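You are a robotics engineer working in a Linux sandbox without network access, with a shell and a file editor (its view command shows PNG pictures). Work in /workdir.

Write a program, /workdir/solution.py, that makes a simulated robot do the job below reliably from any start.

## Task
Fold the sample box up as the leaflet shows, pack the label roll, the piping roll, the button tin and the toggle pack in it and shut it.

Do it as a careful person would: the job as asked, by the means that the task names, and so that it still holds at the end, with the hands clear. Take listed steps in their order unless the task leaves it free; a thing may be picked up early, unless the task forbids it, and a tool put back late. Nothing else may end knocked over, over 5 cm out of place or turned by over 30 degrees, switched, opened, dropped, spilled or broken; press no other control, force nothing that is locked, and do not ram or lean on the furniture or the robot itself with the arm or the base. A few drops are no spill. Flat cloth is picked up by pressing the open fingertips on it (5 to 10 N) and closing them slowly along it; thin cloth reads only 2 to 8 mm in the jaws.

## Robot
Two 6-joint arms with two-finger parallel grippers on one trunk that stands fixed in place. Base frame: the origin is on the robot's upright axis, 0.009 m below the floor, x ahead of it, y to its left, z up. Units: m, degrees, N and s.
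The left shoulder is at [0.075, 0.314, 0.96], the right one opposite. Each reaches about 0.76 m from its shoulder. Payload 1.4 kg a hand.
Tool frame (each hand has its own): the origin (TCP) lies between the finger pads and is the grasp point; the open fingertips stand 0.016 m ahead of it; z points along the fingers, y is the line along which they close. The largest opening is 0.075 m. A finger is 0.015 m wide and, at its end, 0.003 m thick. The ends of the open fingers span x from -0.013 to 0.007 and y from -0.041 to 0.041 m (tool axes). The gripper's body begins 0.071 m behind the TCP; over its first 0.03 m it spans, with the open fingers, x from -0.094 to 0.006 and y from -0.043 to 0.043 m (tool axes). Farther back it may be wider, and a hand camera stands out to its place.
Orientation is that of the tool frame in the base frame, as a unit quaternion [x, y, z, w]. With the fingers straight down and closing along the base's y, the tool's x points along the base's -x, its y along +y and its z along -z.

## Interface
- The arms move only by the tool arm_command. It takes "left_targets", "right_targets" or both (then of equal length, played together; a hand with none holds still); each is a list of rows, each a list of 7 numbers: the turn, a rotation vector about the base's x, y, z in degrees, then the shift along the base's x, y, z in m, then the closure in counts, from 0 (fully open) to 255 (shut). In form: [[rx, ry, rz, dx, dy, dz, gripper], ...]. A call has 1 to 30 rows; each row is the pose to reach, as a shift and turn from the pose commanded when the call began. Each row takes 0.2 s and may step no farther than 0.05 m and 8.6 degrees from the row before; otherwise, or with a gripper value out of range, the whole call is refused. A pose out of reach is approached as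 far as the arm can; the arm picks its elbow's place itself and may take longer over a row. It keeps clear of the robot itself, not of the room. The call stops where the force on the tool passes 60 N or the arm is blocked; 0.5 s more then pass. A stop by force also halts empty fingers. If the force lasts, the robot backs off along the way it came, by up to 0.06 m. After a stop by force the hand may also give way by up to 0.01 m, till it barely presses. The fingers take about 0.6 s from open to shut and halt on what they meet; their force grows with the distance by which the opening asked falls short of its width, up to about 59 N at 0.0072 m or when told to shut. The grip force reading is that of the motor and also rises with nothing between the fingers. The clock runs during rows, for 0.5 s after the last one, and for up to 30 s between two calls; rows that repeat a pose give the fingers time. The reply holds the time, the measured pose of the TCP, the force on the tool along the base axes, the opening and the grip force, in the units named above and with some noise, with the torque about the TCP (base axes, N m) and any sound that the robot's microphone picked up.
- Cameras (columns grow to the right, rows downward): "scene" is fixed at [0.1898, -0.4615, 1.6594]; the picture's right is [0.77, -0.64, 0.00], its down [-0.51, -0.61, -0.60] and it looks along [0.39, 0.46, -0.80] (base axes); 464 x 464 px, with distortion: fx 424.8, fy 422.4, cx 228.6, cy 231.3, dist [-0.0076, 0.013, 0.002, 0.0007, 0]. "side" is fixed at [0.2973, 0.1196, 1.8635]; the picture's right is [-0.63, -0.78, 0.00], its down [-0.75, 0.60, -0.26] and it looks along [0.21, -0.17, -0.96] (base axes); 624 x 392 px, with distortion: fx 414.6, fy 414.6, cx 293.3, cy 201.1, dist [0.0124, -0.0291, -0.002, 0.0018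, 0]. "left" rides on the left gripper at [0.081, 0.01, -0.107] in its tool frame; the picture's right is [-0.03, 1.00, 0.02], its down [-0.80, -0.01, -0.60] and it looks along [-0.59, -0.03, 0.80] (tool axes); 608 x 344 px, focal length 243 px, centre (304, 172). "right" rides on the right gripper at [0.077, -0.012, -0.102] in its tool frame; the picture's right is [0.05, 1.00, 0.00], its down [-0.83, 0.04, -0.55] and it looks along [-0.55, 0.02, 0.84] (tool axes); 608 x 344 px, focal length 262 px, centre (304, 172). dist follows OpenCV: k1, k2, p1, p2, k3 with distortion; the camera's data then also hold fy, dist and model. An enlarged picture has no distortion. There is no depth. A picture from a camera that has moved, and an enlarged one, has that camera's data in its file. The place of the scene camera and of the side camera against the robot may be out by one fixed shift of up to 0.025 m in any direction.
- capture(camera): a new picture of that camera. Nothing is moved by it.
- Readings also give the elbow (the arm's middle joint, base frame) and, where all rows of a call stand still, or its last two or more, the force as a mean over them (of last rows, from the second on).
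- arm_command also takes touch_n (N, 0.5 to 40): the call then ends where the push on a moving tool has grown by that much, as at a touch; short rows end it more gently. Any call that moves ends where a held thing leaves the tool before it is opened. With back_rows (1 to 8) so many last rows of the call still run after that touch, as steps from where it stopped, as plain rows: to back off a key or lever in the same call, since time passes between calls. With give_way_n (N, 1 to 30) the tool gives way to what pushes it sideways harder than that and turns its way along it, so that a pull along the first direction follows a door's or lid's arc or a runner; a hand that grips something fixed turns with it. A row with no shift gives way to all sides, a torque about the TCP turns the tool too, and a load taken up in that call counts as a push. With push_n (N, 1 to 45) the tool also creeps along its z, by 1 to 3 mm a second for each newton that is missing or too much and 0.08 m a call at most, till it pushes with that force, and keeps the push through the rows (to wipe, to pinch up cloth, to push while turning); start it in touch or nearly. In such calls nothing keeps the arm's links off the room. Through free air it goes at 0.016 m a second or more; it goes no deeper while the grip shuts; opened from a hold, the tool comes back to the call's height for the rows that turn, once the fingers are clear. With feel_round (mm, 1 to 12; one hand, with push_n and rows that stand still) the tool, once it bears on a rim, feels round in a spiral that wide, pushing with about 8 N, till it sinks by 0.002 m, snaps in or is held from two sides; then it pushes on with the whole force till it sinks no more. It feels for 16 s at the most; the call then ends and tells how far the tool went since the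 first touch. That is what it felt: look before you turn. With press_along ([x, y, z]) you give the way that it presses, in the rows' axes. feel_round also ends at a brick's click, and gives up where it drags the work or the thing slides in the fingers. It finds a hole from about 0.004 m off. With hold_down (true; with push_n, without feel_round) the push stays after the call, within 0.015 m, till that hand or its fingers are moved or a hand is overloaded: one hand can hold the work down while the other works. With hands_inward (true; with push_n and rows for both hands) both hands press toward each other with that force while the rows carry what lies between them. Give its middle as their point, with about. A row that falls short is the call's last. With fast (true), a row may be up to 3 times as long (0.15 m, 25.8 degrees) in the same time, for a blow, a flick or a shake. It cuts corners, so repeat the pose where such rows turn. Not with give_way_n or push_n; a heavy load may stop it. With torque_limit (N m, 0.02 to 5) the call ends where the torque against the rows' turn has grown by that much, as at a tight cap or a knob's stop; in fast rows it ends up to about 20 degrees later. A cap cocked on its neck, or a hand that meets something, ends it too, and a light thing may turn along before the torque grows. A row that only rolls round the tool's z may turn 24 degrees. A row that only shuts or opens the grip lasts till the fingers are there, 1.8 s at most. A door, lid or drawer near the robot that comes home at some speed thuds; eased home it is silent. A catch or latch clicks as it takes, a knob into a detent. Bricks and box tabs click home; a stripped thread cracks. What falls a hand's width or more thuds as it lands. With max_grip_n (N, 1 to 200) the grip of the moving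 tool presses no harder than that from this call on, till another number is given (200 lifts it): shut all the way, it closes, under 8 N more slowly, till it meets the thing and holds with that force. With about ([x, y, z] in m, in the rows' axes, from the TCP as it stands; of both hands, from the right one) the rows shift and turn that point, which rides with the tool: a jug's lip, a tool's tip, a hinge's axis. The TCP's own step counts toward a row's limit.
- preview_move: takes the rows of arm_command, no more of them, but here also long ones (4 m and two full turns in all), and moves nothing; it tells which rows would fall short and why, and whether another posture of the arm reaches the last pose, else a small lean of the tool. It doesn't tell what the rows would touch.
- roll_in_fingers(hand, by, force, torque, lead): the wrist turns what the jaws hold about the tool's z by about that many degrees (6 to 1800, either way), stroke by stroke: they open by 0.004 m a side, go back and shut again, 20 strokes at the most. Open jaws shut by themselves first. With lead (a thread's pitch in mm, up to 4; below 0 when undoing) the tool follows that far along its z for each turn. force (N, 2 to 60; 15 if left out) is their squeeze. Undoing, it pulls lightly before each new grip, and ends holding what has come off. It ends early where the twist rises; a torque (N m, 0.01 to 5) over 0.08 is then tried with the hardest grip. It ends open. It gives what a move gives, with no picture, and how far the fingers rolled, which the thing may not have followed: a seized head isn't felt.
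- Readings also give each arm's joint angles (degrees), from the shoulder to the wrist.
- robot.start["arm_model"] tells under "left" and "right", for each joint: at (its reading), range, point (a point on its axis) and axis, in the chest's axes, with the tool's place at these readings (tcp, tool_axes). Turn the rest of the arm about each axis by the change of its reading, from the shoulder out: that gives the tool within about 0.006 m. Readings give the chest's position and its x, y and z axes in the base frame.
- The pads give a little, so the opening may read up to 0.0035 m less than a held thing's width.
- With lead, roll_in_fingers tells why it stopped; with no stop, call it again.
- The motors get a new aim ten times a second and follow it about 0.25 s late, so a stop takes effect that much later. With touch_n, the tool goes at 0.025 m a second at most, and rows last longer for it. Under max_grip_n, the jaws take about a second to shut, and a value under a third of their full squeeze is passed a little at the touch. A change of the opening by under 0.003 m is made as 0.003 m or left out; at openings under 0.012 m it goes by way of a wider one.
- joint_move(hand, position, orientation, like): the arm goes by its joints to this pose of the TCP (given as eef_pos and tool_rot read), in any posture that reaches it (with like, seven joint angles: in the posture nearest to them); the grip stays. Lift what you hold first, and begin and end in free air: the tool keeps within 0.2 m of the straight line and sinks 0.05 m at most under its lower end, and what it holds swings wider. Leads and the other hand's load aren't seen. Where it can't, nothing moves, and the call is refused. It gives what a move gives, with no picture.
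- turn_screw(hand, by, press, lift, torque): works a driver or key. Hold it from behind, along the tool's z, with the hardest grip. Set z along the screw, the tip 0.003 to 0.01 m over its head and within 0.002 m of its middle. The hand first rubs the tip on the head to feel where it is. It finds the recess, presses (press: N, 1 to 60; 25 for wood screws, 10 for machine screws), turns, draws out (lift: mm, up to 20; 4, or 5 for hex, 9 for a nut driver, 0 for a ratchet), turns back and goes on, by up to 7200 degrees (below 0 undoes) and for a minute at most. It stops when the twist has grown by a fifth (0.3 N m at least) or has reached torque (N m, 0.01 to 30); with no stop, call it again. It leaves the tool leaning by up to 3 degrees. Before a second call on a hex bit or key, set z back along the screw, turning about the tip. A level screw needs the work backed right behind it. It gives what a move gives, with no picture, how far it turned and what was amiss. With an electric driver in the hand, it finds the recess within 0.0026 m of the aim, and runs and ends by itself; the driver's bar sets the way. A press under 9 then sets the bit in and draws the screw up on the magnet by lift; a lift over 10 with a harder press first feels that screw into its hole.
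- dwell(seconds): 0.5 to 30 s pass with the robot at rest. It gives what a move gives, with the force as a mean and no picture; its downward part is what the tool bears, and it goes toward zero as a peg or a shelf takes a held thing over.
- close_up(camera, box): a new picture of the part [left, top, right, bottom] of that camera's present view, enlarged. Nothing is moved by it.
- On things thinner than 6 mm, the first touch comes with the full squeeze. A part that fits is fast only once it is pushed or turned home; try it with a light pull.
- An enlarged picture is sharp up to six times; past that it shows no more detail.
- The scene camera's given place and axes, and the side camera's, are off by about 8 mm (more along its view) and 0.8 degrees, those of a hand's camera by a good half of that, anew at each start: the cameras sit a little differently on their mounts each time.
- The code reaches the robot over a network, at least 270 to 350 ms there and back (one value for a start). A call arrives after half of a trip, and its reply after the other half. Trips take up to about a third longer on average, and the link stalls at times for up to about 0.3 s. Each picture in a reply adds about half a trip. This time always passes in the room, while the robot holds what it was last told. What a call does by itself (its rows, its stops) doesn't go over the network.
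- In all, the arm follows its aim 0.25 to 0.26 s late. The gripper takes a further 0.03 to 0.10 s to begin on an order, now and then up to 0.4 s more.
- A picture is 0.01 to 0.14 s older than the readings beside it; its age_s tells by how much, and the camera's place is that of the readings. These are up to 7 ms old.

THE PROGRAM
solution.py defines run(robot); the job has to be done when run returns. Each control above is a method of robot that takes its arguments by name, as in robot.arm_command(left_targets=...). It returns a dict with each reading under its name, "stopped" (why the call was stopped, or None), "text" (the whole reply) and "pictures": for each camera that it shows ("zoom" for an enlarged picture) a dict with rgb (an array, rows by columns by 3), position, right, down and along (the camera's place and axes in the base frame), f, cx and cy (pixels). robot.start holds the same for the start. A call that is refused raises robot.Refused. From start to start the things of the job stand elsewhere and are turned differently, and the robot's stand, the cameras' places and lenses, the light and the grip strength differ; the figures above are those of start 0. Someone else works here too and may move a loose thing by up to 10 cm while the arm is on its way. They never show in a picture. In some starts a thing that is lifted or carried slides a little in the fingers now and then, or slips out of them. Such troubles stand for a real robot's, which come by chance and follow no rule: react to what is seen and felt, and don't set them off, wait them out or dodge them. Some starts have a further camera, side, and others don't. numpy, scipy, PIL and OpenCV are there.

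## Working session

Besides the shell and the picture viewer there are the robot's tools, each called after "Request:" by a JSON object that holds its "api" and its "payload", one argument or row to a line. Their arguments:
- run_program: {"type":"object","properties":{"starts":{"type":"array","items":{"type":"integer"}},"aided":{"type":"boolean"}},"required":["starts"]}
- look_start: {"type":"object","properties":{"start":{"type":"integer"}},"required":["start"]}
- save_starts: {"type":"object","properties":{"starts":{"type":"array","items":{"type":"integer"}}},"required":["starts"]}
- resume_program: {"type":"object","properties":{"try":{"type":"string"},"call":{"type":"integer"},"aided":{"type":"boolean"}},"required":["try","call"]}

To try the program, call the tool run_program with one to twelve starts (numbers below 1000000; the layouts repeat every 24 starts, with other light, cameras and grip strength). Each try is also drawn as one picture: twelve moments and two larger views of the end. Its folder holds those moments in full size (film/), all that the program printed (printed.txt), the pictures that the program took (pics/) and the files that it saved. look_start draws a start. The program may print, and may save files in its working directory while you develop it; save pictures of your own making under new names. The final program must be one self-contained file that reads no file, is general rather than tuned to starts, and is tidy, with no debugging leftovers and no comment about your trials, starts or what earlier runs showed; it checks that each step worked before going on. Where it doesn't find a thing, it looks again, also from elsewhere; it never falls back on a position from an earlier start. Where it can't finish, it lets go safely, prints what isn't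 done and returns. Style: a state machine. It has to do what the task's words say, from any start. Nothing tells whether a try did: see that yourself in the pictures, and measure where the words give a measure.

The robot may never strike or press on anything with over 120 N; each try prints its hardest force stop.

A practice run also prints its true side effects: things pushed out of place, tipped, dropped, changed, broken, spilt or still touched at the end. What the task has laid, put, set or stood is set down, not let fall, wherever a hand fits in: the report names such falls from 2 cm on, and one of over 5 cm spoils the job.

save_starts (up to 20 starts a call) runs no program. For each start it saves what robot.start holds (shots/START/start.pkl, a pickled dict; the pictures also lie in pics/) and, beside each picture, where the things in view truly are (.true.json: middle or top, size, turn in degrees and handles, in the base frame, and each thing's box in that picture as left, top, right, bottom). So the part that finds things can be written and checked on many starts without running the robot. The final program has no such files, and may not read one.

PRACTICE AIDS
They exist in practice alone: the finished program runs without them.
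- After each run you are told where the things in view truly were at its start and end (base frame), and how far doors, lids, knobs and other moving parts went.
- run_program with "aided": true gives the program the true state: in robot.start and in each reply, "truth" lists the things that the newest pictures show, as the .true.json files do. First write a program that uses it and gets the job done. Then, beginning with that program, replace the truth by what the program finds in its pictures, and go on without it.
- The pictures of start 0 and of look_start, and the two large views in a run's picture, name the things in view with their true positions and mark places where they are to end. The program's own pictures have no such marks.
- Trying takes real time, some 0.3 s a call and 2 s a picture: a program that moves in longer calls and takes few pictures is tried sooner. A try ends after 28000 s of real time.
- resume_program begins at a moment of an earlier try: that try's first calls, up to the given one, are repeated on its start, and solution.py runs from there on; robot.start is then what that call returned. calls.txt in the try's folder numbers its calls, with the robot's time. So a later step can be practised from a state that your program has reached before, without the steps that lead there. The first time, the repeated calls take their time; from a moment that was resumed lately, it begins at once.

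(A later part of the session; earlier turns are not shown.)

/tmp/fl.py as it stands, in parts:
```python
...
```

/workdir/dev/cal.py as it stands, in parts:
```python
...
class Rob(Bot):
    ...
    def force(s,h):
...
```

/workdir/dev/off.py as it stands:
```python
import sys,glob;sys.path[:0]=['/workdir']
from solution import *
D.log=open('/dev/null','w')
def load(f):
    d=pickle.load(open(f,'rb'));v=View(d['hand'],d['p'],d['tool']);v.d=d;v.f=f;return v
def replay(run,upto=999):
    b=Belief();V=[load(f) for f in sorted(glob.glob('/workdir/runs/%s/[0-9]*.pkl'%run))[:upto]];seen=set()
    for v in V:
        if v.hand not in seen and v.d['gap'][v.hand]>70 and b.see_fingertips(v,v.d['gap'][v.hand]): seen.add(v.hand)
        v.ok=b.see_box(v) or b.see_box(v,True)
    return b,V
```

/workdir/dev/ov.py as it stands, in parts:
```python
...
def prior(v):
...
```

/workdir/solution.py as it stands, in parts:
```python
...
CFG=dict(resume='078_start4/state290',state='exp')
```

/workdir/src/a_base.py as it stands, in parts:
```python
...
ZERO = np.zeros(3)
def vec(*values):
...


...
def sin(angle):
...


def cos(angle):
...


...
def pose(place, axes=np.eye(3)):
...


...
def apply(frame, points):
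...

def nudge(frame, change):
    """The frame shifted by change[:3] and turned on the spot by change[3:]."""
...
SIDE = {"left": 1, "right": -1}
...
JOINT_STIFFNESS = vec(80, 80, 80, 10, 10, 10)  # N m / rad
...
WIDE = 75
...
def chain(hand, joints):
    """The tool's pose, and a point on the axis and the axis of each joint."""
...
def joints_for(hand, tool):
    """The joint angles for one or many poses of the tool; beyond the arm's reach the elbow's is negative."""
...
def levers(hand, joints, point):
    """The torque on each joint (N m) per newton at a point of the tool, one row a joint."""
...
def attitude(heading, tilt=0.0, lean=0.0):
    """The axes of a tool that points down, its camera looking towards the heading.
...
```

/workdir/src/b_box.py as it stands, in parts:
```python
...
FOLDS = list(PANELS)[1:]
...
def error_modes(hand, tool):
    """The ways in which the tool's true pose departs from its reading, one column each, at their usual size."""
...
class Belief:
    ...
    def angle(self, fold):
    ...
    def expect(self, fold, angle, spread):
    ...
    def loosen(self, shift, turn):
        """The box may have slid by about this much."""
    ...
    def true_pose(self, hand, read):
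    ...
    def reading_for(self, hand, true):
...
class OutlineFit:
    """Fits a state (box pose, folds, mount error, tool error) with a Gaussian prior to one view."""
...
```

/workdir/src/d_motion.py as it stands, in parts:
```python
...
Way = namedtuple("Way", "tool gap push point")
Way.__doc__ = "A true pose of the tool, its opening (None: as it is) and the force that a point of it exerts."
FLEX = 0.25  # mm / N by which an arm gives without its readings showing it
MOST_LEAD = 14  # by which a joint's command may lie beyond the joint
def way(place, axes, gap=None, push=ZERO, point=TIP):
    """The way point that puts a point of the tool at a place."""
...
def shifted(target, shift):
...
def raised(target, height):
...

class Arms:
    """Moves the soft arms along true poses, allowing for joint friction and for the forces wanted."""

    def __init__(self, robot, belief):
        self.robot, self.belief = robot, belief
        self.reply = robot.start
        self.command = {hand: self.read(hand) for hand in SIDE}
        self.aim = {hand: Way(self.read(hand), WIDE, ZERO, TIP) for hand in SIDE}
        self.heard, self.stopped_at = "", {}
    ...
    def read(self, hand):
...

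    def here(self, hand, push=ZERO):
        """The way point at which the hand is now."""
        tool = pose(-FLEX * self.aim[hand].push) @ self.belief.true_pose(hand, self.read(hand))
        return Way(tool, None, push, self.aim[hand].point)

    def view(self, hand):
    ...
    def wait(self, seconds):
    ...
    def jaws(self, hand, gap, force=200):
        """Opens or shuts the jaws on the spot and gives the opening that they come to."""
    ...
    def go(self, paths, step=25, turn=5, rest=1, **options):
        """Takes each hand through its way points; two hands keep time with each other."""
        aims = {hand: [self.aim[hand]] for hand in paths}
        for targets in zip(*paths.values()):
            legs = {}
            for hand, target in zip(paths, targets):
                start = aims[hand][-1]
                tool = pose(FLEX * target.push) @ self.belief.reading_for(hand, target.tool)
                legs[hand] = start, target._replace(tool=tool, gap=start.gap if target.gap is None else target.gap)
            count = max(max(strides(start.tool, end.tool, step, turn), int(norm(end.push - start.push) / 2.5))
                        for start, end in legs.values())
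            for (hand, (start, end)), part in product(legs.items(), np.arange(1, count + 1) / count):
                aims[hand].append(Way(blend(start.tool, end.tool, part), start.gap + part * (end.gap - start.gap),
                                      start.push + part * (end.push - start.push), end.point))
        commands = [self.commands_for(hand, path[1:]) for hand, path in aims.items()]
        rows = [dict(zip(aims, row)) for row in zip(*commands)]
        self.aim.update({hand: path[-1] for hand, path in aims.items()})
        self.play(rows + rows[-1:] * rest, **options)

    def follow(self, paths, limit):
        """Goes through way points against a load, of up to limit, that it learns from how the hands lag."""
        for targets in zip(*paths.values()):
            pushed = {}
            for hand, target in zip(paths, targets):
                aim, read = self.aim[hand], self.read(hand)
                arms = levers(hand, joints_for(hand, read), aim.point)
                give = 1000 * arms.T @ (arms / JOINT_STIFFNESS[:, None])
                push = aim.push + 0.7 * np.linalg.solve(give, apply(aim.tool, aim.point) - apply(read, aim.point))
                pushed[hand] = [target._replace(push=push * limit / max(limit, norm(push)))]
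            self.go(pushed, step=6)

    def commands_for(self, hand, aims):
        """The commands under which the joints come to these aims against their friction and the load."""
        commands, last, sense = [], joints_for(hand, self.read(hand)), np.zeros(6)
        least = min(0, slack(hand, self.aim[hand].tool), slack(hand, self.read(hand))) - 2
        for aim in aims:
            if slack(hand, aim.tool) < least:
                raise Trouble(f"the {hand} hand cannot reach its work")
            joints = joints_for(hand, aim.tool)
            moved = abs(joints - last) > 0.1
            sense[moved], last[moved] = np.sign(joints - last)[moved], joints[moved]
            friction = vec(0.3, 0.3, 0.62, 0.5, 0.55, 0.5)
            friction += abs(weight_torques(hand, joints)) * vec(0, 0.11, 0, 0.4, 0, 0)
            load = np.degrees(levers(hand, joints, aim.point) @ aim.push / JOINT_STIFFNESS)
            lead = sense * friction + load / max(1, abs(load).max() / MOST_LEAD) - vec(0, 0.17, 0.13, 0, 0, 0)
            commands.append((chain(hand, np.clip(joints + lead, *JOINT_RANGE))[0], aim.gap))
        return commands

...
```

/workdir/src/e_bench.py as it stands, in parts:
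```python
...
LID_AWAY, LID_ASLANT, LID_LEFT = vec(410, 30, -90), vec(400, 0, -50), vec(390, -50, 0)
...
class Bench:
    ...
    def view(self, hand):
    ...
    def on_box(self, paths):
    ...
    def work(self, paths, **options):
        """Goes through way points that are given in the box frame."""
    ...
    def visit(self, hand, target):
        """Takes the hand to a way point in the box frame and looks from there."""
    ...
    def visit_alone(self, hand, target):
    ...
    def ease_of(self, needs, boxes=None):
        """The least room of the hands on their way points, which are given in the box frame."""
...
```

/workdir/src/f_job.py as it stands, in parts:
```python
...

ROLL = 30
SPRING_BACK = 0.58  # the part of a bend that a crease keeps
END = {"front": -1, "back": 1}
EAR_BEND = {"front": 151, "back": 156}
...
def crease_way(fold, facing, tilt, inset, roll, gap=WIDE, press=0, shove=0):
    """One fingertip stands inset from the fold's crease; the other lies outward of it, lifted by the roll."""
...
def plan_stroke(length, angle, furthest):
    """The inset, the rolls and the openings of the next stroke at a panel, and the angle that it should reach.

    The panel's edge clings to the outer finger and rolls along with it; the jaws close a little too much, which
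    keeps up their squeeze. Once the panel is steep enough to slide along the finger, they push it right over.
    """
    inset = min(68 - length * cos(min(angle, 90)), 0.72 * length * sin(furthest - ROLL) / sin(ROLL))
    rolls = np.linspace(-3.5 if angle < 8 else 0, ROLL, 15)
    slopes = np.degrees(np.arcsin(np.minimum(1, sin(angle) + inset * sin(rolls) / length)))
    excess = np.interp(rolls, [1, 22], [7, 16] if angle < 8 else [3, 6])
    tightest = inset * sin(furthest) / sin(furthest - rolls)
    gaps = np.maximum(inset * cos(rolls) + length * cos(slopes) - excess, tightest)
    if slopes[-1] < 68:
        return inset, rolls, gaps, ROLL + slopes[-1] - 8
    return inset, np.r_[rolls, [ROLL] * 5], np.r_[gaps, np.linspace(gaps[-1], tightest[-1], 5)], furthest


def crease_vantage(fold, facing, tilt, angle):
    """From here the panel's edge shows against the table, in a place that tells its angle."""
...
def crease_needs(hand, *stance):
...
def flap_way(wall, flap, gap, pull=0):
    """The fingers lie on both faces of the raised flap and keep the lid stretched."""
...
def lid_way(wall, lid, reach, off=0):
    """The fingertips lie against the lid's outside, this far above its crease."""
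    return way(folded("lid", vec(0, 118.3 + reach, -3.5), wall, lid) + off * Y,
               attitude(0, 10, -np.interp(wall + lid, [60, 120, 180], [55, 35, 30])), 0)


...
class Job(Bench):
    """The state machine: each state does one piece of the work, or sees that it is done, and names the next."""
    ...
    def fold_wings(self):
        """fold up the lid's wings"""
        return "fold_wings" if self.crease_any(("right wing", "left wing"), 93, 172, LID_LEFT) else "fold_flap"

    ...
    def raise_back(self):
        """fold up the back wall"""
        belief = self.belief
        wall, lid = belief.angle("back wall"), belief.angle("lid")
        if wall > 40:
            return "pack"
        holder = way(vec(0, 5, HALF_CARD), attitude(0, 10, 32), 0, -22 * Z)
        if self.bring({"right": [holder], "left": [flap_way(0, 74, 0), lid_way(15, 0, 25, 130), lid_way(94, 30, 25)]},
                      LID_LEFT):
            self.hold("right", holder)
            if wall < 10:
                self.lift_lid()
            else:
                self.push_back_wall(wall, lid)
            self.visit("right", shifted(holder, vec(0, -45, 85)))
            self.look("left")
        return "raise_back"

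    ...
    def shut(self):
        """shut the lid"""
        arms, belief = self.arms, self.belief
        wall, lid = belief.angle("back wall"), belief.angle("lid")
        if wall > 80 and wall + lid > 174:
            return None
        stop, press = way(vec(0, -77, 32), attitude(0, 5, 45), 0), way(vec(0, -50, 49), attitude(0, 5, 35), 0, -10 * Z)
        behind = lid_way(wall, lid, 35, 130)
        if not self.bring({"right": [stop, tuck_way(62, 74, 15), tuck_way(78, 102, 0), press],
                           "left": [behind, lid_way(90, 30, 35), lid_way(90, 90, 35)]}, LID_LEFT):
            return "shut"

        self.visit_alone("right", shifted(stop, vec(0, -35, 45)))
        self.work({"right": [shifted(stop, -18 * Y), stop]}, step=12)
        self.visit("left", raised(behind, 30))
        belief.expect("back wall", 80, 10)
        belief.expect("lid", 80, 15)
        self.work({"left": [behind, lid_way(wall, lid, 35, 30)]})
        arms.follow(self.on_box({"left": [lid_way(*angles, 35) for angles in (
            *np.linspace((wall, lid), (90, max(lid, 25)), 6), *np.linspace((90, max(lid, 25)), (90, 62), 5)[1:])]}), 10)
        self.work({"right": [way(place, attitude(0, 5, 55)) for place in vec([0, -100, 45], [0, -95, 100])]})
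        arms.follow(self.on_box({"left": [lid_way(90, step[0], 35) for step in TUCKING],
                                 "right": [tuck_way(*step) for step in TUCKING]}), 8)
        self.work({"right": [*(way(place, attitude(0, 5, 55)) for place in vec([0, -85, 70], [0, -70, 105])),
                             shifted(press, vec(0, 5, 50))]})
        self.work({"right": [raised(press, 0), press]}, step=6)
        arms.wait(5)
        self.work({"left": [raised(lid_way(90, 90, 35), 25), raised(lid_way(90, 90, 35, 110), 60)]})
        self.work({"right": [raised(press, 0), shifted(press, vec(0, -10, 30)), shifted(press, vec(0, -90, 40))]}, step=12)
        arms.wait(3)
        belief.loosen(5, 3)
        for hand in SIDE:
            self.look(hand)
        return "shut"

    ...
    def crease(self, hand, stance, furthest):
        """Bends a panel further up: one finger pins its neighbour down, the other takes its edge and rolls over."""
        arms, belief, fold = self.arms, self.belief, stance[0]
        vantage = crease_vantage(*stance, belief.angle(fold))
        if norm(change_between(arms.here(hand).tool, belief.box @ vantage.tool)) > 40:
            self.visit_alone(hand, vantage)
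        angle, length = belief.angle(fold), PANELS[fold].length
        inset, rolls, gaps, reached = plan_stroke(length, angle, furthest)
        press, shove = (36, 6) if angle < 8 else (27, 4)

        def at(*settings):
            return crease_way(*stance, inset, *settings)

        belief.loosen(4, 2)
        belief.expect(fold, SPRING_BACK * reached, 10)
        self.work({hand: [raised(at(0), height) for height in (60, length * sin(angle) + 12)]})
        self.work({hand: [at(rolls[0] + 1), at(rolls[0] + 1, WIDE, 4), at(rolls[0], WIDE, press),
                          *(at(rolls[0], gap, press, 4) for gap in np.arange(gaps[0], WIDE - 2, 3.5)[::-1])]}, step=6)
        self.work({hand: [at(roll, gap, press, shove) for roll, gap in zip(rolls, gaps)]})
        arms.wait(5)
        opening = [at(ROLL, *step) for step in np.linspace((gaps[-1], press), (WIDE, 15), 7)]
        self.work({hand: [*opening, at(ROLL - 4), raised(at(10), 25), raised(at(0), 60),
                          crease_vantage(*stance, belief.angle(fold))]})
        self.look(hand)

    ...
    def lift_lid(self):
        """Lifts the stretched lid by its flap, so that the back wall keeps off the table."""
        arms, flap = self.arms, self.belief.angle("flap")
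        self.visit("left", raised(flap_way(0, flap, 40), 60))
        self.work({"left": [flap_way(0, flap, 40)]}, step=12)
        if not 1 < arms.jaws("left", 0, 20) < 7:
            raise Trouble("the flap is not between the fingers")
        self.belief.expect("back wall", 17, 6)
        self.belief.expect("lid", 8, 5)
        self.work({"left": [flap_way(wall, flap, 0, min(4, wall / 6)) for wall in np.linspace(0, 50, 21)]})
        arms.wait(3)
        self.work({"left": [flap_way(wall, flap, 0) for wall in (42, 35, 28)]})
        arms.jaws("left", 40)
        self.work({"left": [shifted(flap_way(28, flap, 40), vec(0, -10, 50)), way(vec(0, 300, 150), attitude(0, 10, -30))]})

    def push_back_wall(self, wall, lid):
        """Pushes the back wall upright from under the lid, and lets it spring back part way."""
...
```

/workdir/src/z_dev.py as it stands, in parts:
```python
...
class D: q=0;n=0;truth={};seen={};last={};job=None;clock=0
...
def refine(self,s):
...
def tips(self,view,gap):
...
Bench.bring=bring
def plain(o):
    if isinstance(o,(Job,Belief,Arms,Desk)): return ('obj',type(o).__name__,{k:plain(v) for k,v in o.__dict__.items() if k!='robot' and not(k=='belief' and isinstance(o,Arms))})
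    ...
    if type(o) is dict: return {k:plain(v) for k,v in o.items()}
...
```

Request:
{"api": "resume_program", "payload": {
  "try": "078_start4",
  "call": 290,
  "aided": true
}}

```text
start 4: the program ran to its end; ended at 1033 s after 43 calls; force stops 0; side effects: trim box lid is still touched; picture: runs/079_start4/film.png
truly, at the start (base frame, m): sample box middle [0.449, 0.05, 0.732], turned -105.0 degrees; label roll middle [0.387, -0.375, 0.741]; sample box inside top [0.451, 0.049, 0.734], turned -105.0 degrees; piping roll middle [0.368, -0.205, 0.741]; button tin middle [0.266, 0.217, 0.741], turned 17.0 degrees; toggle pack middle [0.411, 0.26, 0.741], turned 160.0 degrees; sample box right side middle [0.421, -0.057, 0.732], turned to 0.0 degrees (shut 90.0, open 0.0); sample box right front ear middle [0.326, -0.031, 0.732], turned to -0.0 degrees (shut 90.0, open 0.0); sample box inner wall middle [0.305, 0.088, 0.732], turned to 0.0 degrees (shut 90.0, open 0.0); sample box left front ear middle [0.383, 0.181, 0.732], turned to -0.0 degrees (shut 90.0, open 0.0); sample box wall top middle [0.331, 0.081, 0.732], turned to -0.0 degrees (shut 90.0, open 0.0); sample box front wall middle [0.357, 0.074, 0.732], turned to -0.0 degrees (shut 90.0, open 0.0); sample box right back ear middle [0.512, -0.081, 0.732], turned to 0.0 degrees (shut 90.0, open 0.0); sample box left side middle [0.477, 0.156, 0.732], turned to 0.0 degrees (shut 90.0, open 0.0); sample box right lid wing middle [0.605, -0.095, 0.732], turned to 0.0 degrees (shut 90.0, open 0.0); sample box back wall middle [0.541, 0.025, 0.732], turned to -0.0 degrees (shut 90.0, open 0.0)
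truly, at the end (base frame, m): sample box middle [0.409, -0.049, 0.733], turned 0.0 degrees; label roll middle [0.387, -0.375, 0.741]; sample box inside top [0.409, -0.047, 0.734], turned 0.0 degrees; piping roll middle [0.451, -0.298, 0.741]; button tin middle [0.285, 0.362, 0.741], turned 115.0 degrees; toggle pack middle [0.408, 0.364, 0.741], turned -169.0 degrees; sample box right lid wing middle [0.51, 0.139, 0.733], turned to 0.2 degrees (shut 90.0, open 0.0); sample box lid middle [0.41, 0.137, 0.732], turned to 0.0 degrees (shut 90.0, open 0.0); sample box lid flap middle [0.411, 0.222, 0.733], turned to 0.1 degrees (shut 90.0, open 0.0); sample box right back ear middle [0.469, 0.019, 0.755], turned to 89.5 degrees (shut 90.0, open 0.0); sample box back wall middle [0.409, 0.047, 0.733], turned to -0.0 degrees (shut 90.0, open 0.0); sample box left lid wing middle [0.31, 0.14, 0.733], turned to 0.1 degrees (shut 90.0, open 0.0); sample box right side middle [0.495, -0.049, 0.756], turned to 91.2 degrees (shut 90.0, open 0.0); sample box left back ear middle [0.349, 0.02, 0.756], turned to 89.8 degrees (shut 90.0, open 0.0); sample box left side middle [0.322, -0.048, 0.756], turned to 88.8 degrees (shut 90.0, open 0.0); sample box right front ear middle [0.465, -0.117, 0.755], turned to 89.6 degrees (shut 90.0, open 0.0)
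truly, parts that move: sample box right side turns from 90 (shut) to 0 (open) degrees: 0 at the start, 0 to 91.2 on the way, 91.2 at the end; sample box right front ear turns from 90 (shut) to 0 (open) degrees: -0 at the start, -0 to 89.6 on the way, 89.6 at the end; sample box inner wall turns from 90 (shut) to 0 (open) degrees: 0 at the start, 0 to 98.3 on the way, 98.3 at the end; sample box left front ear turns from 90 (shut) to 0 (open) degrees: -0 at the start, -0 to 89.6 on the way, 89.6 at the end; sample box wall top turns from 90 (shut) to 0 (open) degrees: -0 at the start, -0 to 80.8 on the way, 80.7 at the end; sample box front wall turns from 90 (shut) to 0 (open) degrees: -0 at the start, -0 to 89.5 on the way, 89.5 at the end; sample box right back ear turns from 90 (shut) to 0 (open) degrees: 0 at the start, 0 to 89.5 on the way, 89.5 at the end; sample box left side turns from 90 (shut) to 0 (open) degrees: 0 at the start, 0 to 88.9 on the way, 88.8 at the end
```

```bash
cd /workdir && ./lg | grep -i 'skip\|trouble\|error'; python3 /tmp/fl.py $(./last) | sed 's/  */ /g'
```

```text
skip ('left wing', -1, 8)
298 1.00 1.00 seen [ 6. -1. 12.5 -0.6 -1.3 0.2] model [ 5.9 -4.6 14.7 -1.3 -1.2 -0.1] load [ 0. 10.6 5. -4.9 6.3 0.7] dq [-0.2 -1.4 -0.3 0.3 -0.2 0. ]Traceback (most recent call last):
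  File "/tmp/fl.py", line 9, in <module>
    q0,d0,_=fit(m);q1,d1,v=fit(n);w=Way(*w);j=joints_for(v.hand,v.tool);load=np.degrees(levers(v.hand,j,w.point)@w.push/JOINT_STIFFNESS);load/=max(1,abs(load).max()/14)
            ~~~^^^
  File "/tmp/fl.py", line 5, in fit
    v=load(run+'/%03d.pkl'%n);b=prior(v);pick = np.eye(len(b.mean));link = np.vstack([pick[:b.BOX], pick[b.mount[v.hand]],error_modes(v.hand, v.tool) @ pick[b.arm[v.hand]]])
TypeError: 'numpy.ndarray' object is not callable
```

```bash
cd /workdir && sed -i "9,10s/load/ld/g" /tmp/fl.py; python3 /tmp/fl.py $(./last) | sed 's/  */ /g'
```

```text
298 1.00 1.00 seen [ 6. -1. 12.5 -0.6 -1.3 0.2] model [ 5.9 -4.6 14.7 -1.3 -1.2 -0.1] ld [ 0. 10.6 5. -4.9 6.3 0.7] dq [-0.2 -1.4 -0.3 0.3 -0.2 0. ]
304 1.00 1.00 seen [ 9. -1.2 10.9 -0.5 -1.7 0.5] model [11. -4.7 12.1 -1.2 -2.4 0.1] ld [ 0. 7. 4.1 7.8 1.6 -1.6] dq [-0.1 -0.9 -0.8 0. 0.2 0.3]
312 0.99 1.00 seen [ 6.1 -1. 8.5 -0.7 -1.3 0.3] model [ 6.3 -4.5 8.2 -1.3 -1.1 -0.1] ld [ 0. 8.3 4.2 -2.5 6.9 -0.4] dq [-0.3 -1.4 -0.3 0.3 -0.3 0. ]
318 0.91 0.91 seen [ 2. 0.4 3.8 0.3 -0.6 0. ] model [ 2.9 0.1 6.3 0.2 -0.5 -0.2] ld [ 0. 5.7 2.7 -4.7 -2.9 1.7] dq [ 0. -0.5 -0.1 0.2 0.5 0. ]
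326 0.88 0.89 seen [ 5.3 -2.7 12.6 -0.7 -1.3 0.2] model [ 7.2 -3.9 14.8 -1. -1.4 0.2] ld [ 0. 10.7 5.2 -3.3 2.9 -1.8] dq [ 0. -1.5 -0.2 0.2 -0.2 0.2]
332 0.96 0.98 seen [ 8.5 -2.9 11.5 -0.5 -1.9 -0. ] model [11.6 -4.4 12.6 -0.9 -2.7 -0.1] ld [ 0. 7.1 4.1 8.8 -0.8 1. ] dq [ 0. -1. -0.6 -0.3 0.3 -0.1]
```

```bash
cd /workdir && : > src/z_exp.py; python3 - <<'E'
p='src/d_motion.py';s=open(p).read()
s=s.replace('FLEX = 0.25  # mm / N by which an arm gives without its readings showing it','FLEX = vec(0.1, 0.135, 0.11, 0, 0, 0)  # how much each link bends unseen, as a part of what its joint gives')
s=s.replace('''class Arms:''','''def giving(hand, joints, target):
    """How far each joint gives under the way point's force."""
    angles = np.degrees(levers(hand, joints, target.point) @ target.push / JOINT_STIFFNESS)
    return angles / max(1, abs(angles).max() / MOST_LEAD)


class Arms:''')
s=s.replace('''    def here(self, hand, push=ZERO):
        """The way point at which the hand is now."""
        tool = pose(-FLEX * self.aim[hand].push) @ self.belief.true_pose(hand, self.read(hand))
        return Way(tool, None, push, self.aim[hand].point)
''','''    def unbent(self, hand):
        """What the hand would read where it is, if its load did not bend the links."""
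        joints = joints_for(hand, self.read(hand))
        return chain(hand, joints - FLEX * giving(hand, joints, self.aim[hand]))[0]

    def here(self, hand, push=ZERO):
        """The way point at which the hand is now."""
        return Way(self.belief.true_pose(hand, self.unbent(hand)), None, push, self.aim[hand].point)
''')
s=s.replace("tool = pose(FLEX * target.push) @ self.belief.reading_for(hand, target.tool)","tool = self.belief.reading_for(hand, target.tool)")
s=s.replace("aim, read = self.aim[hand], self.read(hand)","aim, read = self.aim[hand], self.unbent(hand)")
s=s.replace('''            joints = joints_for(hand, aim.tool)
            moved''','''            joints = joints_for(hand, aim.tool)
            load = giving(hand, joints, aim)
            joints += FLEX * load
            moved''')
s=s.replace('''            load = np.degrees(levers(hand, joints, aim.point) @ aim.push / JOINT_STIFFNESS)
''','').replace("load / max(1, abs(load).max() / MOST_LEAD) - vec","load - vec")
open(p,'w').write(s)

p='src/f_job.py';s=open(p).read()
s=s.replace('''    inset = min(68 - length * cos(min(angle, 90)), 0.72 * length * sin(furthest - ROLL) / sin(ROLL))
    rolls = np.linspace(-3.5 if angle < 8 else 0, ROLL, 15)
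''','''    if angle < FLAT:
        span, rolls = 71, np.r_[np.linspace(-4.5, 0, 10), np.linspace(1, ROLL, 12)]
        excess = np.interp(rolls, [-4.5, 0, 22], [0, 12, 15])
    else:
        span, rolls = 68, np.linspace(0, ROLL, 15)
        excess = np.interp(rolls, [0, 22], [3, 6])
    inset = min(span - length * cos(min(angle, 90)), 0.85 * length * sin(furthest - ROLL) / sin(ROLL))
''').replace('''    excess = np.interp(rolls, [1, 22], [7, 16] if angle < 8 else [3, 6])
''','').replace("ROLL = 30\n","ROLL = 30\nFLAT = 8  # a panel that rests lower than this has to be taken from the very table\n").replace("(36, 6) if angle < 8","(36, 6) if angle < FLAT")
s=s.replace("93, 172, LID_LEFT","90, 170, LID_LEFT")
s=s.replace("[60, 120, 180], [55, 35, 30]","[60, 120, 180], [62, 35, 30]")
a=s.index('        self.belief.expect("back wall", 17, 6)')
s=s[:a]+'''        self.belief.expect("back wall", 25, 8)
        self.belief.expect("lid", 2, 4)
        self.work({"left": [flap_way(wall, flap - wall / 6, 0, min(4, wall / 6)) for wall in np.linspace(0, 60, 21)]})
        arms.wait(4)
        self.work({"left": [flap_way(wall, flap - 5, 0) for wall in (52, 44, 36)]})
        arms.jaws("left", 40)
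        self.work({"left": [shifted(flap_way(36, flap, 40), vec(0, -15, 50)), way(vec(0, 300, 170), attitude(0, 10, -30))]})

    def push_lid(self, *stages):
        """Gets under the lid near its end and pushes it up through stages: the wall's angle, the lid's, and the reach."""
        wall, lid = self.belief.angle("back wall"), self.belief.angle("lid")
        start = wall, lid, np.interp(wall + lid, [40, 65], [85, 35])
        self.visit("left", raised(lid_way(*start, 110), 40))
        self.work({"left": [lid_way(*start, off) for off in (110, 25)]})
        self.belief.expect("back wall", 52, 10)
        self.belief.expect("lid", SPRING_BACK * stages[-1][1], 10)
        for stage in stages:
            self.arms.follow(self.on_box({"left": [lid_way(*step) for step in np.linspace(start, stage, 6)]}), 10)
            start = stage


'''
s=s.replace('''                self.push_back_wall(wall, lid)
''','''                self.push_lid((wall + 20, lid + 22, 50), (94, lid + 22, 25))
                self.arms.wait(4)
                self.work({"left": [lid_way(step, lid + 15, 25, 10) for step in np.linspace(85, 50, 5)]}, step=8)
                self.work({"left": [lid_way(50, lid + 15, 25, 110), raised(lid_way(50, 15, 25, 140), 60)]})
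''').replace("lid_way(15, 0, 25, 130), lid_way(94, 30, 25)","lid_way(25, 0, 85, 110), lid_way(94, 30, 25)").replace("if wall > 40:","if wall > 38:")
s=s.replace('''        behind = lid_way(wall, lid, 35, 130)
''','').replace('"left": [behind, lid_way(90, 30, 35)','"left": [lid_way(wall, lid, 35, 110), lid_way(90, 30, 35)')
a=s.index('        self.visit("left", raised(behind, 30))');b=s.index('        self.work({"right": [way(place, attitude(0, 5, 55)) for place in vec([0, -100')
s=s[:a]+'''        self.push_lid((90, max(lid, 25), 35), (90, 62, 35))
'''+s[b:]
s=s.replace('''        arms.wait(3)
        belief.loosen(5, 3)
        for hand in SIDE:''','''        arms.wait(3)
        belief.loosen(5, 3)
        belief.expect("back wall", 86, 10)
        belief.expect("lid", 92, 15)
        for hand in SIDE:''')
open(p,'w').write(s)
E
./build "resume='078_start4/state290',ticks=40"; python3 dev/dry.py 078_start4/state290
```

```text
078_start4/state290 pack[400   0 -50] shut[390 -50   0] None t490
```

Request:
{"api": "resume_program", "payload": {
  "try": "078_start4",
  "call": 290,
  "aided": true
}}

```text
start 4: the program ran to its end; ended at 1952 s after 243 calls; force stops 0; side effects: none; picture: runs/080_start4/film.png
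truly, at the start (base frame, m): sample box middle [0.449, 0.05, 0.732], turned -105.0 degrees; label roll middle [0.387, -0.375, 0.741]; sample box inside top [0.451, 0.049, 0.734], turned -105.0 degrees; piping roll middle [0.368, -0.205, 0.741]; button tin middle [0.266, 0.217, 0.741], turned 17.0 degrees; toggle pack middle [0.411, 0.26, 0.741], turned 160.0 degrees; sample box right side middle [0.421, -0.057, 0.732], turned to 0.0 degrees (shut 90.0, open 0.0); sample box right front ear middle [0.326, -0.031, 0.732], turned to -0.0 degrees (shut 90.0, open 0.0); sample box inner wall middle [0.305, 0.088, 0.732], turned to 0.0 degrees (shut 90.0, open 0.0); sample box left front ear middle [0.383, 0.181, 0.732], turned to -0.0 degrees (shut 90.0, open 0.0); sample box wall top middle [0.331, 0.081, 0.732], turned to -0.0 degrees (shut 90.0, open 0.0); sample box front wall middle [0.357, 0.074, 0.732], turned to -0.0 degrees (shut 90.0, open 0.0); sample box right back ear middle [0.512, -0.081, 0.732], turned to 0.0 degrees (shut 90.0, open 0.0); sample box left side middle [0.477, 0.156, 0.732], turned to 0.0 degrees (shut 90.0, open 0.0); sample box right lid wing middle [0.605, -0.095, 0.732], turned to 0.0 degrees (shut 90.0, open 0.0); sample box back wall middle [0.541, 0.025, 0.732], turned to -0.0 degrees (shut 90.0, open 0.0)
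truly, at the end (base frame, m): sample box middle [0.41, -0.048, 0.733], turned -1.0 degrees; label roll middle [0.387, -0.375, 0.741]; sample box inside top [0.41, -0.047, 0.734], turned -1.0 degrees; piping roll middle [0.451, -0.298, 0.741]; button tin middle [0.285, 0.362, 0.741], turned 115.0 degrees; toggle pack middle [0.408, 0.364, 0.741], turned -169.0 degrees; sample box left lid wing middle [0.312, 0.141, 0.733], turned to 0.7 degrees (shut 90.0, open 0.0); sample box left back ear middle [0.35, 0.021, 0.757], turned to 89.6 degrees (shut 90.0, open 0.0); sample box lid middle [0.411, 0.137, 0.732], turned to 0.0 degrees (shut 90.0, open 0.0); sample box lid flap middle [0.412, 0.222, 0.733], turned to 0.1 degrees (shut 90.0, open 0.0); sample box back wall middle [0.41, 0.047, 0.733], turned to -0.1 degrees (shut 90.0, open 0.0); sample box left side middle [0.323, -0.048, 0.756], turned to 88.7 degrees (shut 90.0, open 0.0); sample box right back ear middle [0.47, 0.02, 0.756], turned to 89.3 degrees (shut 90.0, open 0.0); sample box right lid wing middle [0.511, 0.139, 0.733], turned to 0.1 degrees (shut 90.0, open 0.0); sample box wall top middle [0.409, -0.117, 0.78], turned to 80.3 degrees (shut 90.0, open 0.0); sample box inner wall middle [0.409, -0.113, 0.757], turned to 98.7 degrees (shut 90.0, open 0.0)
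truly, parts that move: sample box right side turns from 90 (shut) to 0 (open) degrees: 0 at the start, 0 to 91.2 on the way, 90.9 at the end; sample box right front ear turns from 90 (shut) to 0 (open) degrees: -0 at the start, -0 to -0 on the way, -0 at the end; sample box inner wall turns from 90 (shut) to 0 (open) degrees: 0 at the start, 0 to 98.7 on the way, 98.7 at the end; sample box left front ear turns from 90 (shut) to 0 (open) degrees: -0 at the start, -0 to -0 on the way, -0 at the end; sample box wall top turns from 90 (shut) to 0 (open) degrees: -0 at the start, -0 to 80.7 on the way, 80.3 at the end; sample box front wall turns from 90 (shut) to 0 (open) degrees: -0 at the start, -0 to 89.5 on the way, 89.5 at the end; sample box right back ear turns from 90 (shut) to 0 (open) degrees: 0 at the start, 0 to 89.5 on the way, 89.3 at the end; sample box left side turns from 90 (shut) to 0 (open) degrees: 0 at the start, 0 to 88.9 on the way, 88.7 at the end
```

```bash
cd /workdir && cat > lg <<'E'
#!/bin/sh
# ./lg [run] : the log, compact; ./lg run all : more
f=${1:-$(./last)}; [ -d $f ] || f=$(ls -d runs/$f* | head -1)
grep -v 'view_from\|look_round\| visit[a-z_]*:.*| $\|[0-9] | $' $f/log.txt | sed 's/ wt[+-][0-9]\| iw-[0-9]\| [lr][fb]e[+-][34]//g;s/  */ /g;s/\[ /[/g;s/ | $//;s/; the commanded pose.*//' | { [ "$2" = all ] && cat || grep -v 'SEE.*q\(1\|0.[89]\).*\]$\|BRING True\| hold:[0-9]* [^|]*$'; } | cut -c1-170
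E
./lg
```

```text
== fold_wings 290 t935
295 crease:16 l[-59 194 0] g71/0 F[4 0 -36]
296 crease:18 l[-52 194 3] g50/0 F[6 0 -36]
== fold_wings 299 t970
301 crease:16 l[-59 195 0] g71/2 F[4 0 -36]
302 crease:18 l[-52 195 2] g49/0 F[6 0 -36]
== fold_wings 305 t996
307 crease:16 l[-59 194 0] g71/1 F[4 0 -36]
308 crease:18 l[-52 195 3] g49/0 F[6 0 -36]
311 SEE l q0.95 moved [0 0 0] err [-11 -4 0 -1] lw-3
== fold_wings 311 t1021
313 crease:16 l[-59 194 0] g70/0 F[4 0 -36]
314 crease:18 l[-52 194 2] g50/0 F[6 0 -36]
317 SEE l q0.95 moved [0 0 0] err [-10 -4 0 -1] lw-4
== fold_wings 317 t1046
319 crease:16 l[-60 194 0] g71/2 F[4 0 -36]
320 crease:18 l[-52 194 2] g50/0 F[6 0 -36]
323 SEE l q0.95 moved [0 0 0] err [-10 -4 0 -1] lw-4
== fold_wings 323 t1071
325 crease:16 l[-59 196 0] g71/2 F[4 0 -36]
326 crease:18 l[-52 196 2] g49/0 F[6 0 -36]
329 SEE l q0.95 moved [0 0 0] err [-10 -4 0 -1] lw-5
== fold_wings 329 t1096
331 crease:16 l[-59 194 0] g71/2 F[4 0 -36]
332 crease:18 l[-52 194 2] g49/0 F[6 0 -36]
335 SEE l q0.95 moved [0 0 0] err [-10 -4 0 -1] lw-4
== fold_wings 335 t1121
337 crease:16 l[-60 195 0] g71/3 F[4 0 -36]
338 crease:18 l[-52 195 2] g51/0 F[6 0 -36]
341 SEE l q0.96 moved [0 0 0] err [-10 -4 0 -1] lw-4
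== fold_wings 341 t1146
343 crease:16 l[-59 196 0] g71/2 F[4 0 -36]
344 crease:18 l[-53 196 2] g49/0 F[6 0 -36]
347 SEE l q0.95 moved [0 0 0] err [-11 -4 0 0] lw-4
== fold_wings 347 t1171
349 crease:16 l[-59 195 0] g71/0 F[4 0 -36]
350 crease:18 l[-52 195 2] g48/0 F[6 0 -36]
== fold_wings 353 t1196
355 crease:16 l[-59 195 0] g72/2 F[4 0 -36]
356 crease:18 l[-52 195 2] g49/0 F[6 0 -36]
359 SEE l q0.95 moved [0 0 0] err [-11 -4 0 -1] lw-4
== fold_wings 359 t1222
361 crease:16 l[-60 196 0] g71/2 F[4 0 -36]
362 crease:18 l[-53 196 2] g49/0 F[6 0 -36]
365 SEE l q0.96 moved [0 0 0] err [-11 -4 0 0] lw-4
== fold_wings 365 t1248
367 crease:16 l[-59 195 0] g71/1 F[4 0 -36]
368 crease:18 l[-53 195 2] g51/0 F[6 0 -36]
371 SEE l q0.95 moved [0 0 0] err [-11 -4 0 -1] lw-5
== fold_wings 371 t1273
373 crease:16 l[-59 195 0] g71/1 F[4 0 -36]
374 crease:18 l[-53 195 2] g48/0 F[6 0 -36]
377 SEE l q0.95 moved [0 0 0] err [-11 -4 0 0] lw-5
== fold_wings 377 t1298
379 crease:16 l[-60 194 0] g71/2 F[4 0 -36]
380 crease:18 l[-52 194 2] g49/0 F[6 0 -36]
383 SEE l q0.95 moved [0 0 0] err [-11 -4 0 -1] lw-4
== fold_wings 383 t1323
385 crease:16 l[-60 195 0] g71/2 F[4 0 -36]
386 crease:18 l[-52 195 2] g49/0 F[6 0 -36]
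389 SEE l q0.95 moved [0 0 0] err [-11 -4 0 -1] lw-4
== fold_wings 389 t1348
391 crease:16 l[-60 195 0] g71/3 F[4 0 -36]
392 crease:18 l[-52 195 2] g50/0 F[6 0 -36]
395 SEE l q0.95 moved [0 0 0] err [-11 -4 0 -1] lw+4
== fold_wings 395 t1373
397 crease:16 l[-59 195 0] g72/3 F[4 0 -36]
398 crease:18 l[-54 195 2] g47/0 F[6 0 -36]
== fold_wings 401 t1398
403 crease:16 l[-58 193 0] g71/1 F[4 0 -36]
404 crease:18 l[-52 193 2] g48/0 F[6 0 -36]
407 SEE l q0.96 moved [0 0 0] err [-11 -4 0 -1]0 lw-4
== fold_wings 407 t1423
409 crease:16 l[-59 194 0] g71/2 F[4 0 -36]
410 crease:18 l[-52 194 2] g49/0 F[6 0 -36]
413 SEE l q0.96 moved [0 0 0] err [-11 -4 0 -1]0 lw-4
== fold_wings 413 t1448
415 crease:16 l[-60 195 0] g71/2 F[4 0 -36]
416 crease:18 l[-52 195 2] g49/0 F[6 0 -36]
419 SEE l q0.96 moved [0 0 0] err [-11 -4 0 -1]0 lw-4
== fold_wings 419 t1473
421 crease:16 l[-60 195 0] g71/2 F[4 0 -36]
422 crease:18 l[-53 195 2] g49/0 F[6 0 -36]
425 SEE l q0.95 moved [0 0 0] err [-11 -4 0 -1]0 lw-5
== fold_wings 425 t1499
427 crease:16 l[-60 195 0] g70/1 F[4 0 -36]
428 crease:18 l[-52 195 2] g50/0 F[6 0 -36]
431 SEE l q0.96 moved [0 0 0] err [-11 -4 1 -1]0 lw-4
== fold_wings 431 t1524
433 crease:16 l[-59 195 0] g71/3 F[4 0 -36]
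434 crease:18 l[-52 195 2] g50/0 F[6 0 -36]
437 SEE l q0.96 moved [0 0 0] err [-11 -4 1 -1]0 lw-4
== fold_wings 437 t1549
439 crease:16 l[-60 195 0] g71/3 F[4 0 -36]
440 crease:18 l[-52 195 2] g50/0 F[6 0 -36]
443 SEE l q0.96 moved [0 0 0] err [-10 -4 1 -1]0 lw-4
== fold_wings 443 t1574
445 crease:16 l[-59 195 0] g71/4 F[4 0 -36]
446 crease:18 l[-52 195 2] g49/0 F[6 0 -36]
449 SEE l q0.95 moved [0 0 0] err [-11 -4 1 -1]0 lw-5
== fold_wings 449 t1599
451 crease:16 l[-60 196 0] g71/2 F[4 0 -36]
452 crease:18 l[-52 195 2] g50/0 F[6 0 -36]
455 SEE l q0.95 moved [0 0 0] err [-11 -4 1 -1]0 lw-5
== fold_wings 455 t1624
457 crease:16 l[-60 195 0] g71/3 F[4 0 -36]
458 crease:18 l[-52 195 2] g49/0 F[6 0 -36]
461 SEE l q0.96 moved [0 0 0] err [-11 -4 1 -1]0 lw-5
== fold_wings 461 t1649
463 crease:16 l[-59 194 0] g71/2 F[4 0 -36]
464 crease:18 l[-51 194 2] g50/0 F[6 0 -36]
467 SEE l q0.95 moved [0 0 0] err [-11 -4 1 -1]0 lw-4
== fold_wings 467 t1674
469 crease:16 l[-60 196 0] g71/2 F[4 0 -36]
470 crease:18 l[-53 195 2] g49/0 F[6 0 -36]
473 SEE l q0.96 moved [0 0 0] err [-10 -4 1 -1]0
== fold_wings 473 t1700
475 crease:16 l[-59 194 0] g71/1 F[4 0 -36]
476 crease:18 l[-52 194 2] g50/0 F[6 0 -36]
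479 SEE l q0.95 moved [0 0 0] err [-11 -4 1 -1]0 lw-4
== fold_wings 479 t1725
481 crease:16 l[-59 193 0] g72/4 F[4 0 -36]
482 crease:18 l[-53 193 2] g51/0 F[6 0 -36]
485 SEE l q0.96 moved [0 0 0] err [-11 -4 1 -1]0 lw-5
== fold_wings 485 t1750
487 crease:16 l[-60 194 0] g71/1 F[4 0 -36]
488 crease:18 l[-52 194 2] g49/0 F[6 0 -36]
491 SEE l q0.96 moved [0 0 0] err [-10 -4 1 0]0 lw-5
== fold_wings 491 t1775
493 crease:16 l[-59 195 0] g70/0 F[4 0 -36]
494 crease:18 l[-53 195 2] g50/0 F[6 0 -36]
497 SEE l q0.96 moved [0 0 0] err [-10 -4 1 0]0 lw-5
== fold_wings 497 t1801
499 crease:16 l[-60 196 -1] g71/0 F[4 0 -36]
500 crease:18 l[-52 196 2] g50/0 F[6 0 -36]
503 SEE l q0.96 moved [0 0 0] err [-11 -4 1 0]0 lw-4
== fold_wings 503 t1826
505 crease:16 l[-59 195 0] g71/1 F[4 0 -36]
506 crease:18 l[-51 195 2] g50/0 F[6 0 -36]
509 SEE l q0.97 moved [0 0 0] err [-10 -4 1 0]0 lw-5
== fold_wings 509 t1851
511 crease:16 l[-60 196 -1] g71/3 F[4 0 -36]
512 crease:18 l[-52 196 2] g49/0 F[6 0 -36]
515 SEE l q0.96 moved [0 0 0] err [-10 -4 1 -1]0 lw-5
== fold_wings 515 t1876
517 crease:16 l[-60 196 -1] g71/2 F[4 0 -36]
518 crease:18 l[-52 196 2] g49/0 F[6 0 -36]
521 SEE l q0.96 moved [0 0 0] err [-10 -4 1 -1]0 lw-4
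== fold_wings 521 t1901
523 crease:16 l[-59 194 0] g71/4 F[4 0 -36]
524 crease:18 l[-52 194 2] g48/0 F[6 0 -36]
527 SEE l q0.96 moved [0 0 0] err [-11 -4 1 -1]0 lw-4
== fold_wings 527 t1926
529 crease:16 l[-59 196 0] g71/0 F[4 0 -36]
530 crease:18 l[-53 195 2] g48/0 F[6 0 -36]
533 SEE l q0.97 moved [0 0 0] err [-11 -4 1 -1]0 lw-5
== end fold_wings 533
```

```bash
cd /workdir && python3 - <<'E'
p='/workdir/src/z_dev.py';s=open(p).read()
s=s.replace("def plain(o):","""_crease=Job.crease
def crease(self,hand,stance,furthest):
    f=stance[0];a=self.belief.angle(f);print(D.n,'STROKE',hand,*stance,'%.0f'%a,file=D.log);_crease(self,hand,stance,furthest)
    D.idle=0 if self.belief.angle(f)>max(a+2,8) else getattr(D,'idle',0)+1
    if D.idle>=CFG.get('idle',4): raise KeyError('no progress')
Job.crease=crease
def plain(o):""")
open(p,'w').write(s)
E
sed -i 's/| cut -c1-170$/| cut -c1-170 | head -${N:-70}/' lg
cat > src/z_exp.py <<'E'
def exp(self):
    def merit(option, boxes=None): return min(self.ease_of(crease_needs(*option), boxes), 14) - abs(option[3] - 8) / 5
    hand,*stance=max(product(SIDE, ['left wing'], (1, -1), (8, 0, 16, 24)),key=merit);print(hand,stance,file=D.log)
    self.visit_alone(hand,crease_vantage(*stance,0))
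    inset, rolls, gaps, reached = plan_stroke(39.3, 0, 170)
    at=lambda *s:crease_way(*stance,inset,*s)
    self.work({hand: [raised(at(0), h) for h in (60,12)]});self.view(hand)
    self.work({hand: [at(rolls[0] + 1), at(rolls[0] + 1, WIDE, 4)]},step=6);self.view(hand)
    self.work({hand: [at(rolls[0], WIDE, 15)]},step=6);self.view(hand)
    self.work({hand: [at(rolls[0], WIDE, 36)]},step=6);self.view(hand)
    self.work({hand: [at(rolls[0], gap, 36, 4) for gap in np.arange(gaps[0], WIDE - 2, 3.5)[::-1]]}, step=6);self.view(hand)
    for i in range(0,14,2):
        self.work({hand: [at(roll, gap, 36, 6) for roll, gap in zip(rolls[i:i+2], gaps[i:i+2])]});self.view(hand)
Job.exp=exp
E
./build "resume='078_start4/state290',state='exp'"
cat > dev/tips.py <<'E'
# true fingertip places (box frame) in every capture of a run from call n on: python3 dev/tips.py run n
import sys;sys.path[:0]=['/workdir/dev']
from ov import *
for f in sorted(glob.glob(sys.argv[1]+'/[0-9]*.pkl')):
    if int(f[-7:-4])<int(sys.argv[2]): continue
    v=load(f);b=prior(v)
    for n in FOLDS:
        if n in v.d['truth']: b.expect(n,v.d['truth'][n]['now'],.1)
    pick = np.eye(len(b.mean));link = np.vstack([pick[:b.BOX], pick[b.mount[v.hand]],error_modes(v.hand, v.tool) @ pick[b.arm[v.hand]]])
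    p,c=link@b.mean,1e-6*np.eye(len(link));c[-6:,-6:]+=np.diag(vec(8,8,8,3,3,3)**2);q,s,_=OutlineFit(v,p,c).refine(p)
    T=inv(b.box)@nudge(v.tool,s[-6:]);g=v.d['gap'][v.hand]/2
    print(f[-7:-4],'%.2f'%q,*apply(T,vec([4,g,16],[4,-g,16])))
E
```

```text
(no output)
```

Request:
{"api": "resume_program", "payload": {
  "try": "078_start4",
  "call": 290,
  "aided": true
}}

```text
start 4: the program ran to its end; ended at 976 s after 27 calls; force stops 0; side effects: trim box lid is still touched; picture: runs/081_start4/film.png
truly, at the start (base frame, m): sample box middle [0.449, 0.05, 0.732], turned -105.0 degrees; label roll middle [0.387, -0.375, 0.741]; sample box inside top [0.451, 0.049, 0.734], turned -105.0 degrees; piping roll middle [0.368, -0.205, 0.741]; button tin middle [0.266, 0.217, 0.741], turned 17.0 degrees; toggle pack middle [0.411, 0.26, 0.741], turned 160.0 degrees; sample box right side middle [0.421, -0.057, 0.732], turned to 0.0 degrees (shut 90.0, open 0.0); sample box right front ear middle [0.326, -0.031, 0.732], turned to -0.0 degrees (shut 90.0, open 0.0); sample box inner wall middle [0.305, 0.088, 0.732], turned to 0.0 degrees (shut 90.0, open 0.0); sample box left front ear middle [0.383, 0.181, 0.732], turned to -0.0 degrees (shut 90.0, open 0.0); sample box wall top middle [0.331, 0.081, 0.732], turned to -0.0 degrees (shut 90.0, open 0.0); sample box front wall middle [0.357, 0.074, 0.732], turned to -0.0 degrees (shut 90.0, open 0.0); sample box right back ear middle [0.512, -0.081, 0.732], turned to 0.0 degrees (shut 90.0, open 0.0); sample box left side middle [0.477, 0.156, 0.732], turned to 0.0 degrees (shut 90.0, open 0.0); sample box right lid wing middle [0.605, -0.095, 0.732], turned to 0.0 degrees (shut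 90.0, open 0.0); sample box back wall middle [0.541, 0.025, 0.732], turned to -0.0 degrees (shut 90.0, open 0.0)
truly, at the end (base frame, m): sample box middle [0.409, -0.049, 0.733], turned 0.0 degrees; label roll middle [0.387, -0.375, 0.741]; sample box inside top [0.409, -0.047, 0.734], turned 0.0 degrees; piping roll middle [0.451, -0.298, 0.741]; button tin middle [0.285, 0.362, 0.741], turned 115.0 degrees; toggle pack middle [0.408, 0.364, 0.741], turned -169.0 degrees; sample box left lid wing middle [0.31, 0.14, 0.733], turned to 0.2 degrees (shut 90.0, open 0.0); sample box lid middle [0.41, 0.137, 0.732], turned to 0.0 degrees (shut 90.0, open 0.0); sample box lid flap middle [0.41, 0.222, 0.732], turned to 0.1 degrees (shut 90.0, open 0.0); sample box left back ear middle [0.349, 0.02, 0.756], turned to 89.8 degrees (shut 90.0, open 0.0); sample box back wall middle [0.409, 0.047, 0.732], turned to -0.0 degrees (shut 90.0, open 0.0); sample box right lid wing middle [0.51, 0.139, 0.733], turned to 0.1 degrees (shut 90.0, open 0.0); sample box right back ear middle [0.469, 0.02, 0.755], turned to 89.5 degrees (shut 90.0, open 0.0); sample box left side middle [0.322, -0.048, 0.756], turned to 88.9 degrees (shut 90.0, open 0.0); sample box right side middle [0.495, -0.049, 0.756], turned to 91.2 degrees (shut 90.0, open 0.0); sample box wall top middle [0.408, -0.117, 0.78], turned to 80.7 degrees (shut 90.0, open 0.0)
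truly, parts that move: sample box right side turns from 90 (shut) to 0 (open) degrees: 0 at the start, 0 to 91.2 on the way, 91.2 at the end; sample box right front ear turns from 90 (shut) to 0 (open) degrees: -0 at the start, -0 to -0 on the way, -0 at the end; sample box inner wall turns from 90 (shut) to 0 (open) degrees: 0 at the start, 0 to 98.3 on the way, 98.3 at the end; sample box left front ear turns from 90 (shut) to 0 (open) degrees: -0 at the start, -0 to -0 on the way, -0 at the end; sample box wall top turns from 90 (shut) to 0 (open) degrees: -0 at the start, -0 to 80.7 on the way, 80.7 at the end; sample box front wall turns from 90 (shut) to 0 (open) degrees: -0 at the start, -0 to 89.5 on the way, 89.5 at the end; sample box right back ear turns from 90 (shut) to 0 (open) degrees: 0 at the start, 0 to 89.5 on the way, 89.5 at the end; sample box left side turns from 90 (shut) to 0 (open) degrees: 0 at the start, 0 to 88.9 on the way, 88.9 at the end
```

```bash
cd /workdir && ./lg; python3 dev/tips.py $(./last) 0
```

```text
== exp 290 t935
left ['left wing', 1, 8]
296 exp:7 l[-53 193 4] g75/0 F[0 0 -4]
298 exp:8 l[-56 193 3] g74/0 F[0 0 -15]
300 exp:9 l[-59 192 1] g74/0 F[0 0 -36]
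302 exp:10 l[-60 194 1] g71/0 F[4 0 -36]
304 exp:12 l[-59 194 0] g71/0 F[6 0 -36]
306 exp:12 l[-58 195 0] g67/0 F[6 0 -36]
308 exp:12 l[-58 194 1] g63/0 F[6 0 -36]
310 exp:12 l[-58 195 0] g63/0 F[6 0 -36]
312 exp:12 l[-58 195 0] g60/0 F[6 0 -36]
314 exp:12 l[-56 194 1] g59/0 F[6 0 -36]
316 exp:12 l[-54 193 1] g55/0 F[6 0 -36]
== None 317 t975
293 0.94 [-98.  193.2  67.5] [-173.   192.6   67.5]
295 1.00 [-54.8 192.1  11.8] [-129.8  191.9   12.5]
297 0.99 [-54.4 192.1   2.3] [-129.3  191.7   -0.5]
299 0.98 [-54.6 192.3   2.2] [-129.   191.5   -1. ]
301 0.97 [-55.3 192.2   2.4] [-129.2  191.4   -0.8]
303 0.98 [-57.9 192.2   1.7] [-128.6  191.4   -0.9]
305 0.97 [-58.1 192.4   1.2] [-128.6  191.7   -0.7]
307 0.97 [-58.  192.2   1.1] [-125.   191.8   -0.2]
309 0.95 [-58.  192.1   1.3] [-121.4  191.8    0.7]
311 0.98 [-57.9 192.4   1.4] [-121.3  192.     2.5]
313 0.93 [-58.1 192.1   1.2] [-117.7  191.7    2.7]
315 0.95 [-58.  192.2   1.9] [-117.1  191.6    7. ]
317 0.95 [-57.5 191.9   1.9] [-111.9  191.2   11.8]
```

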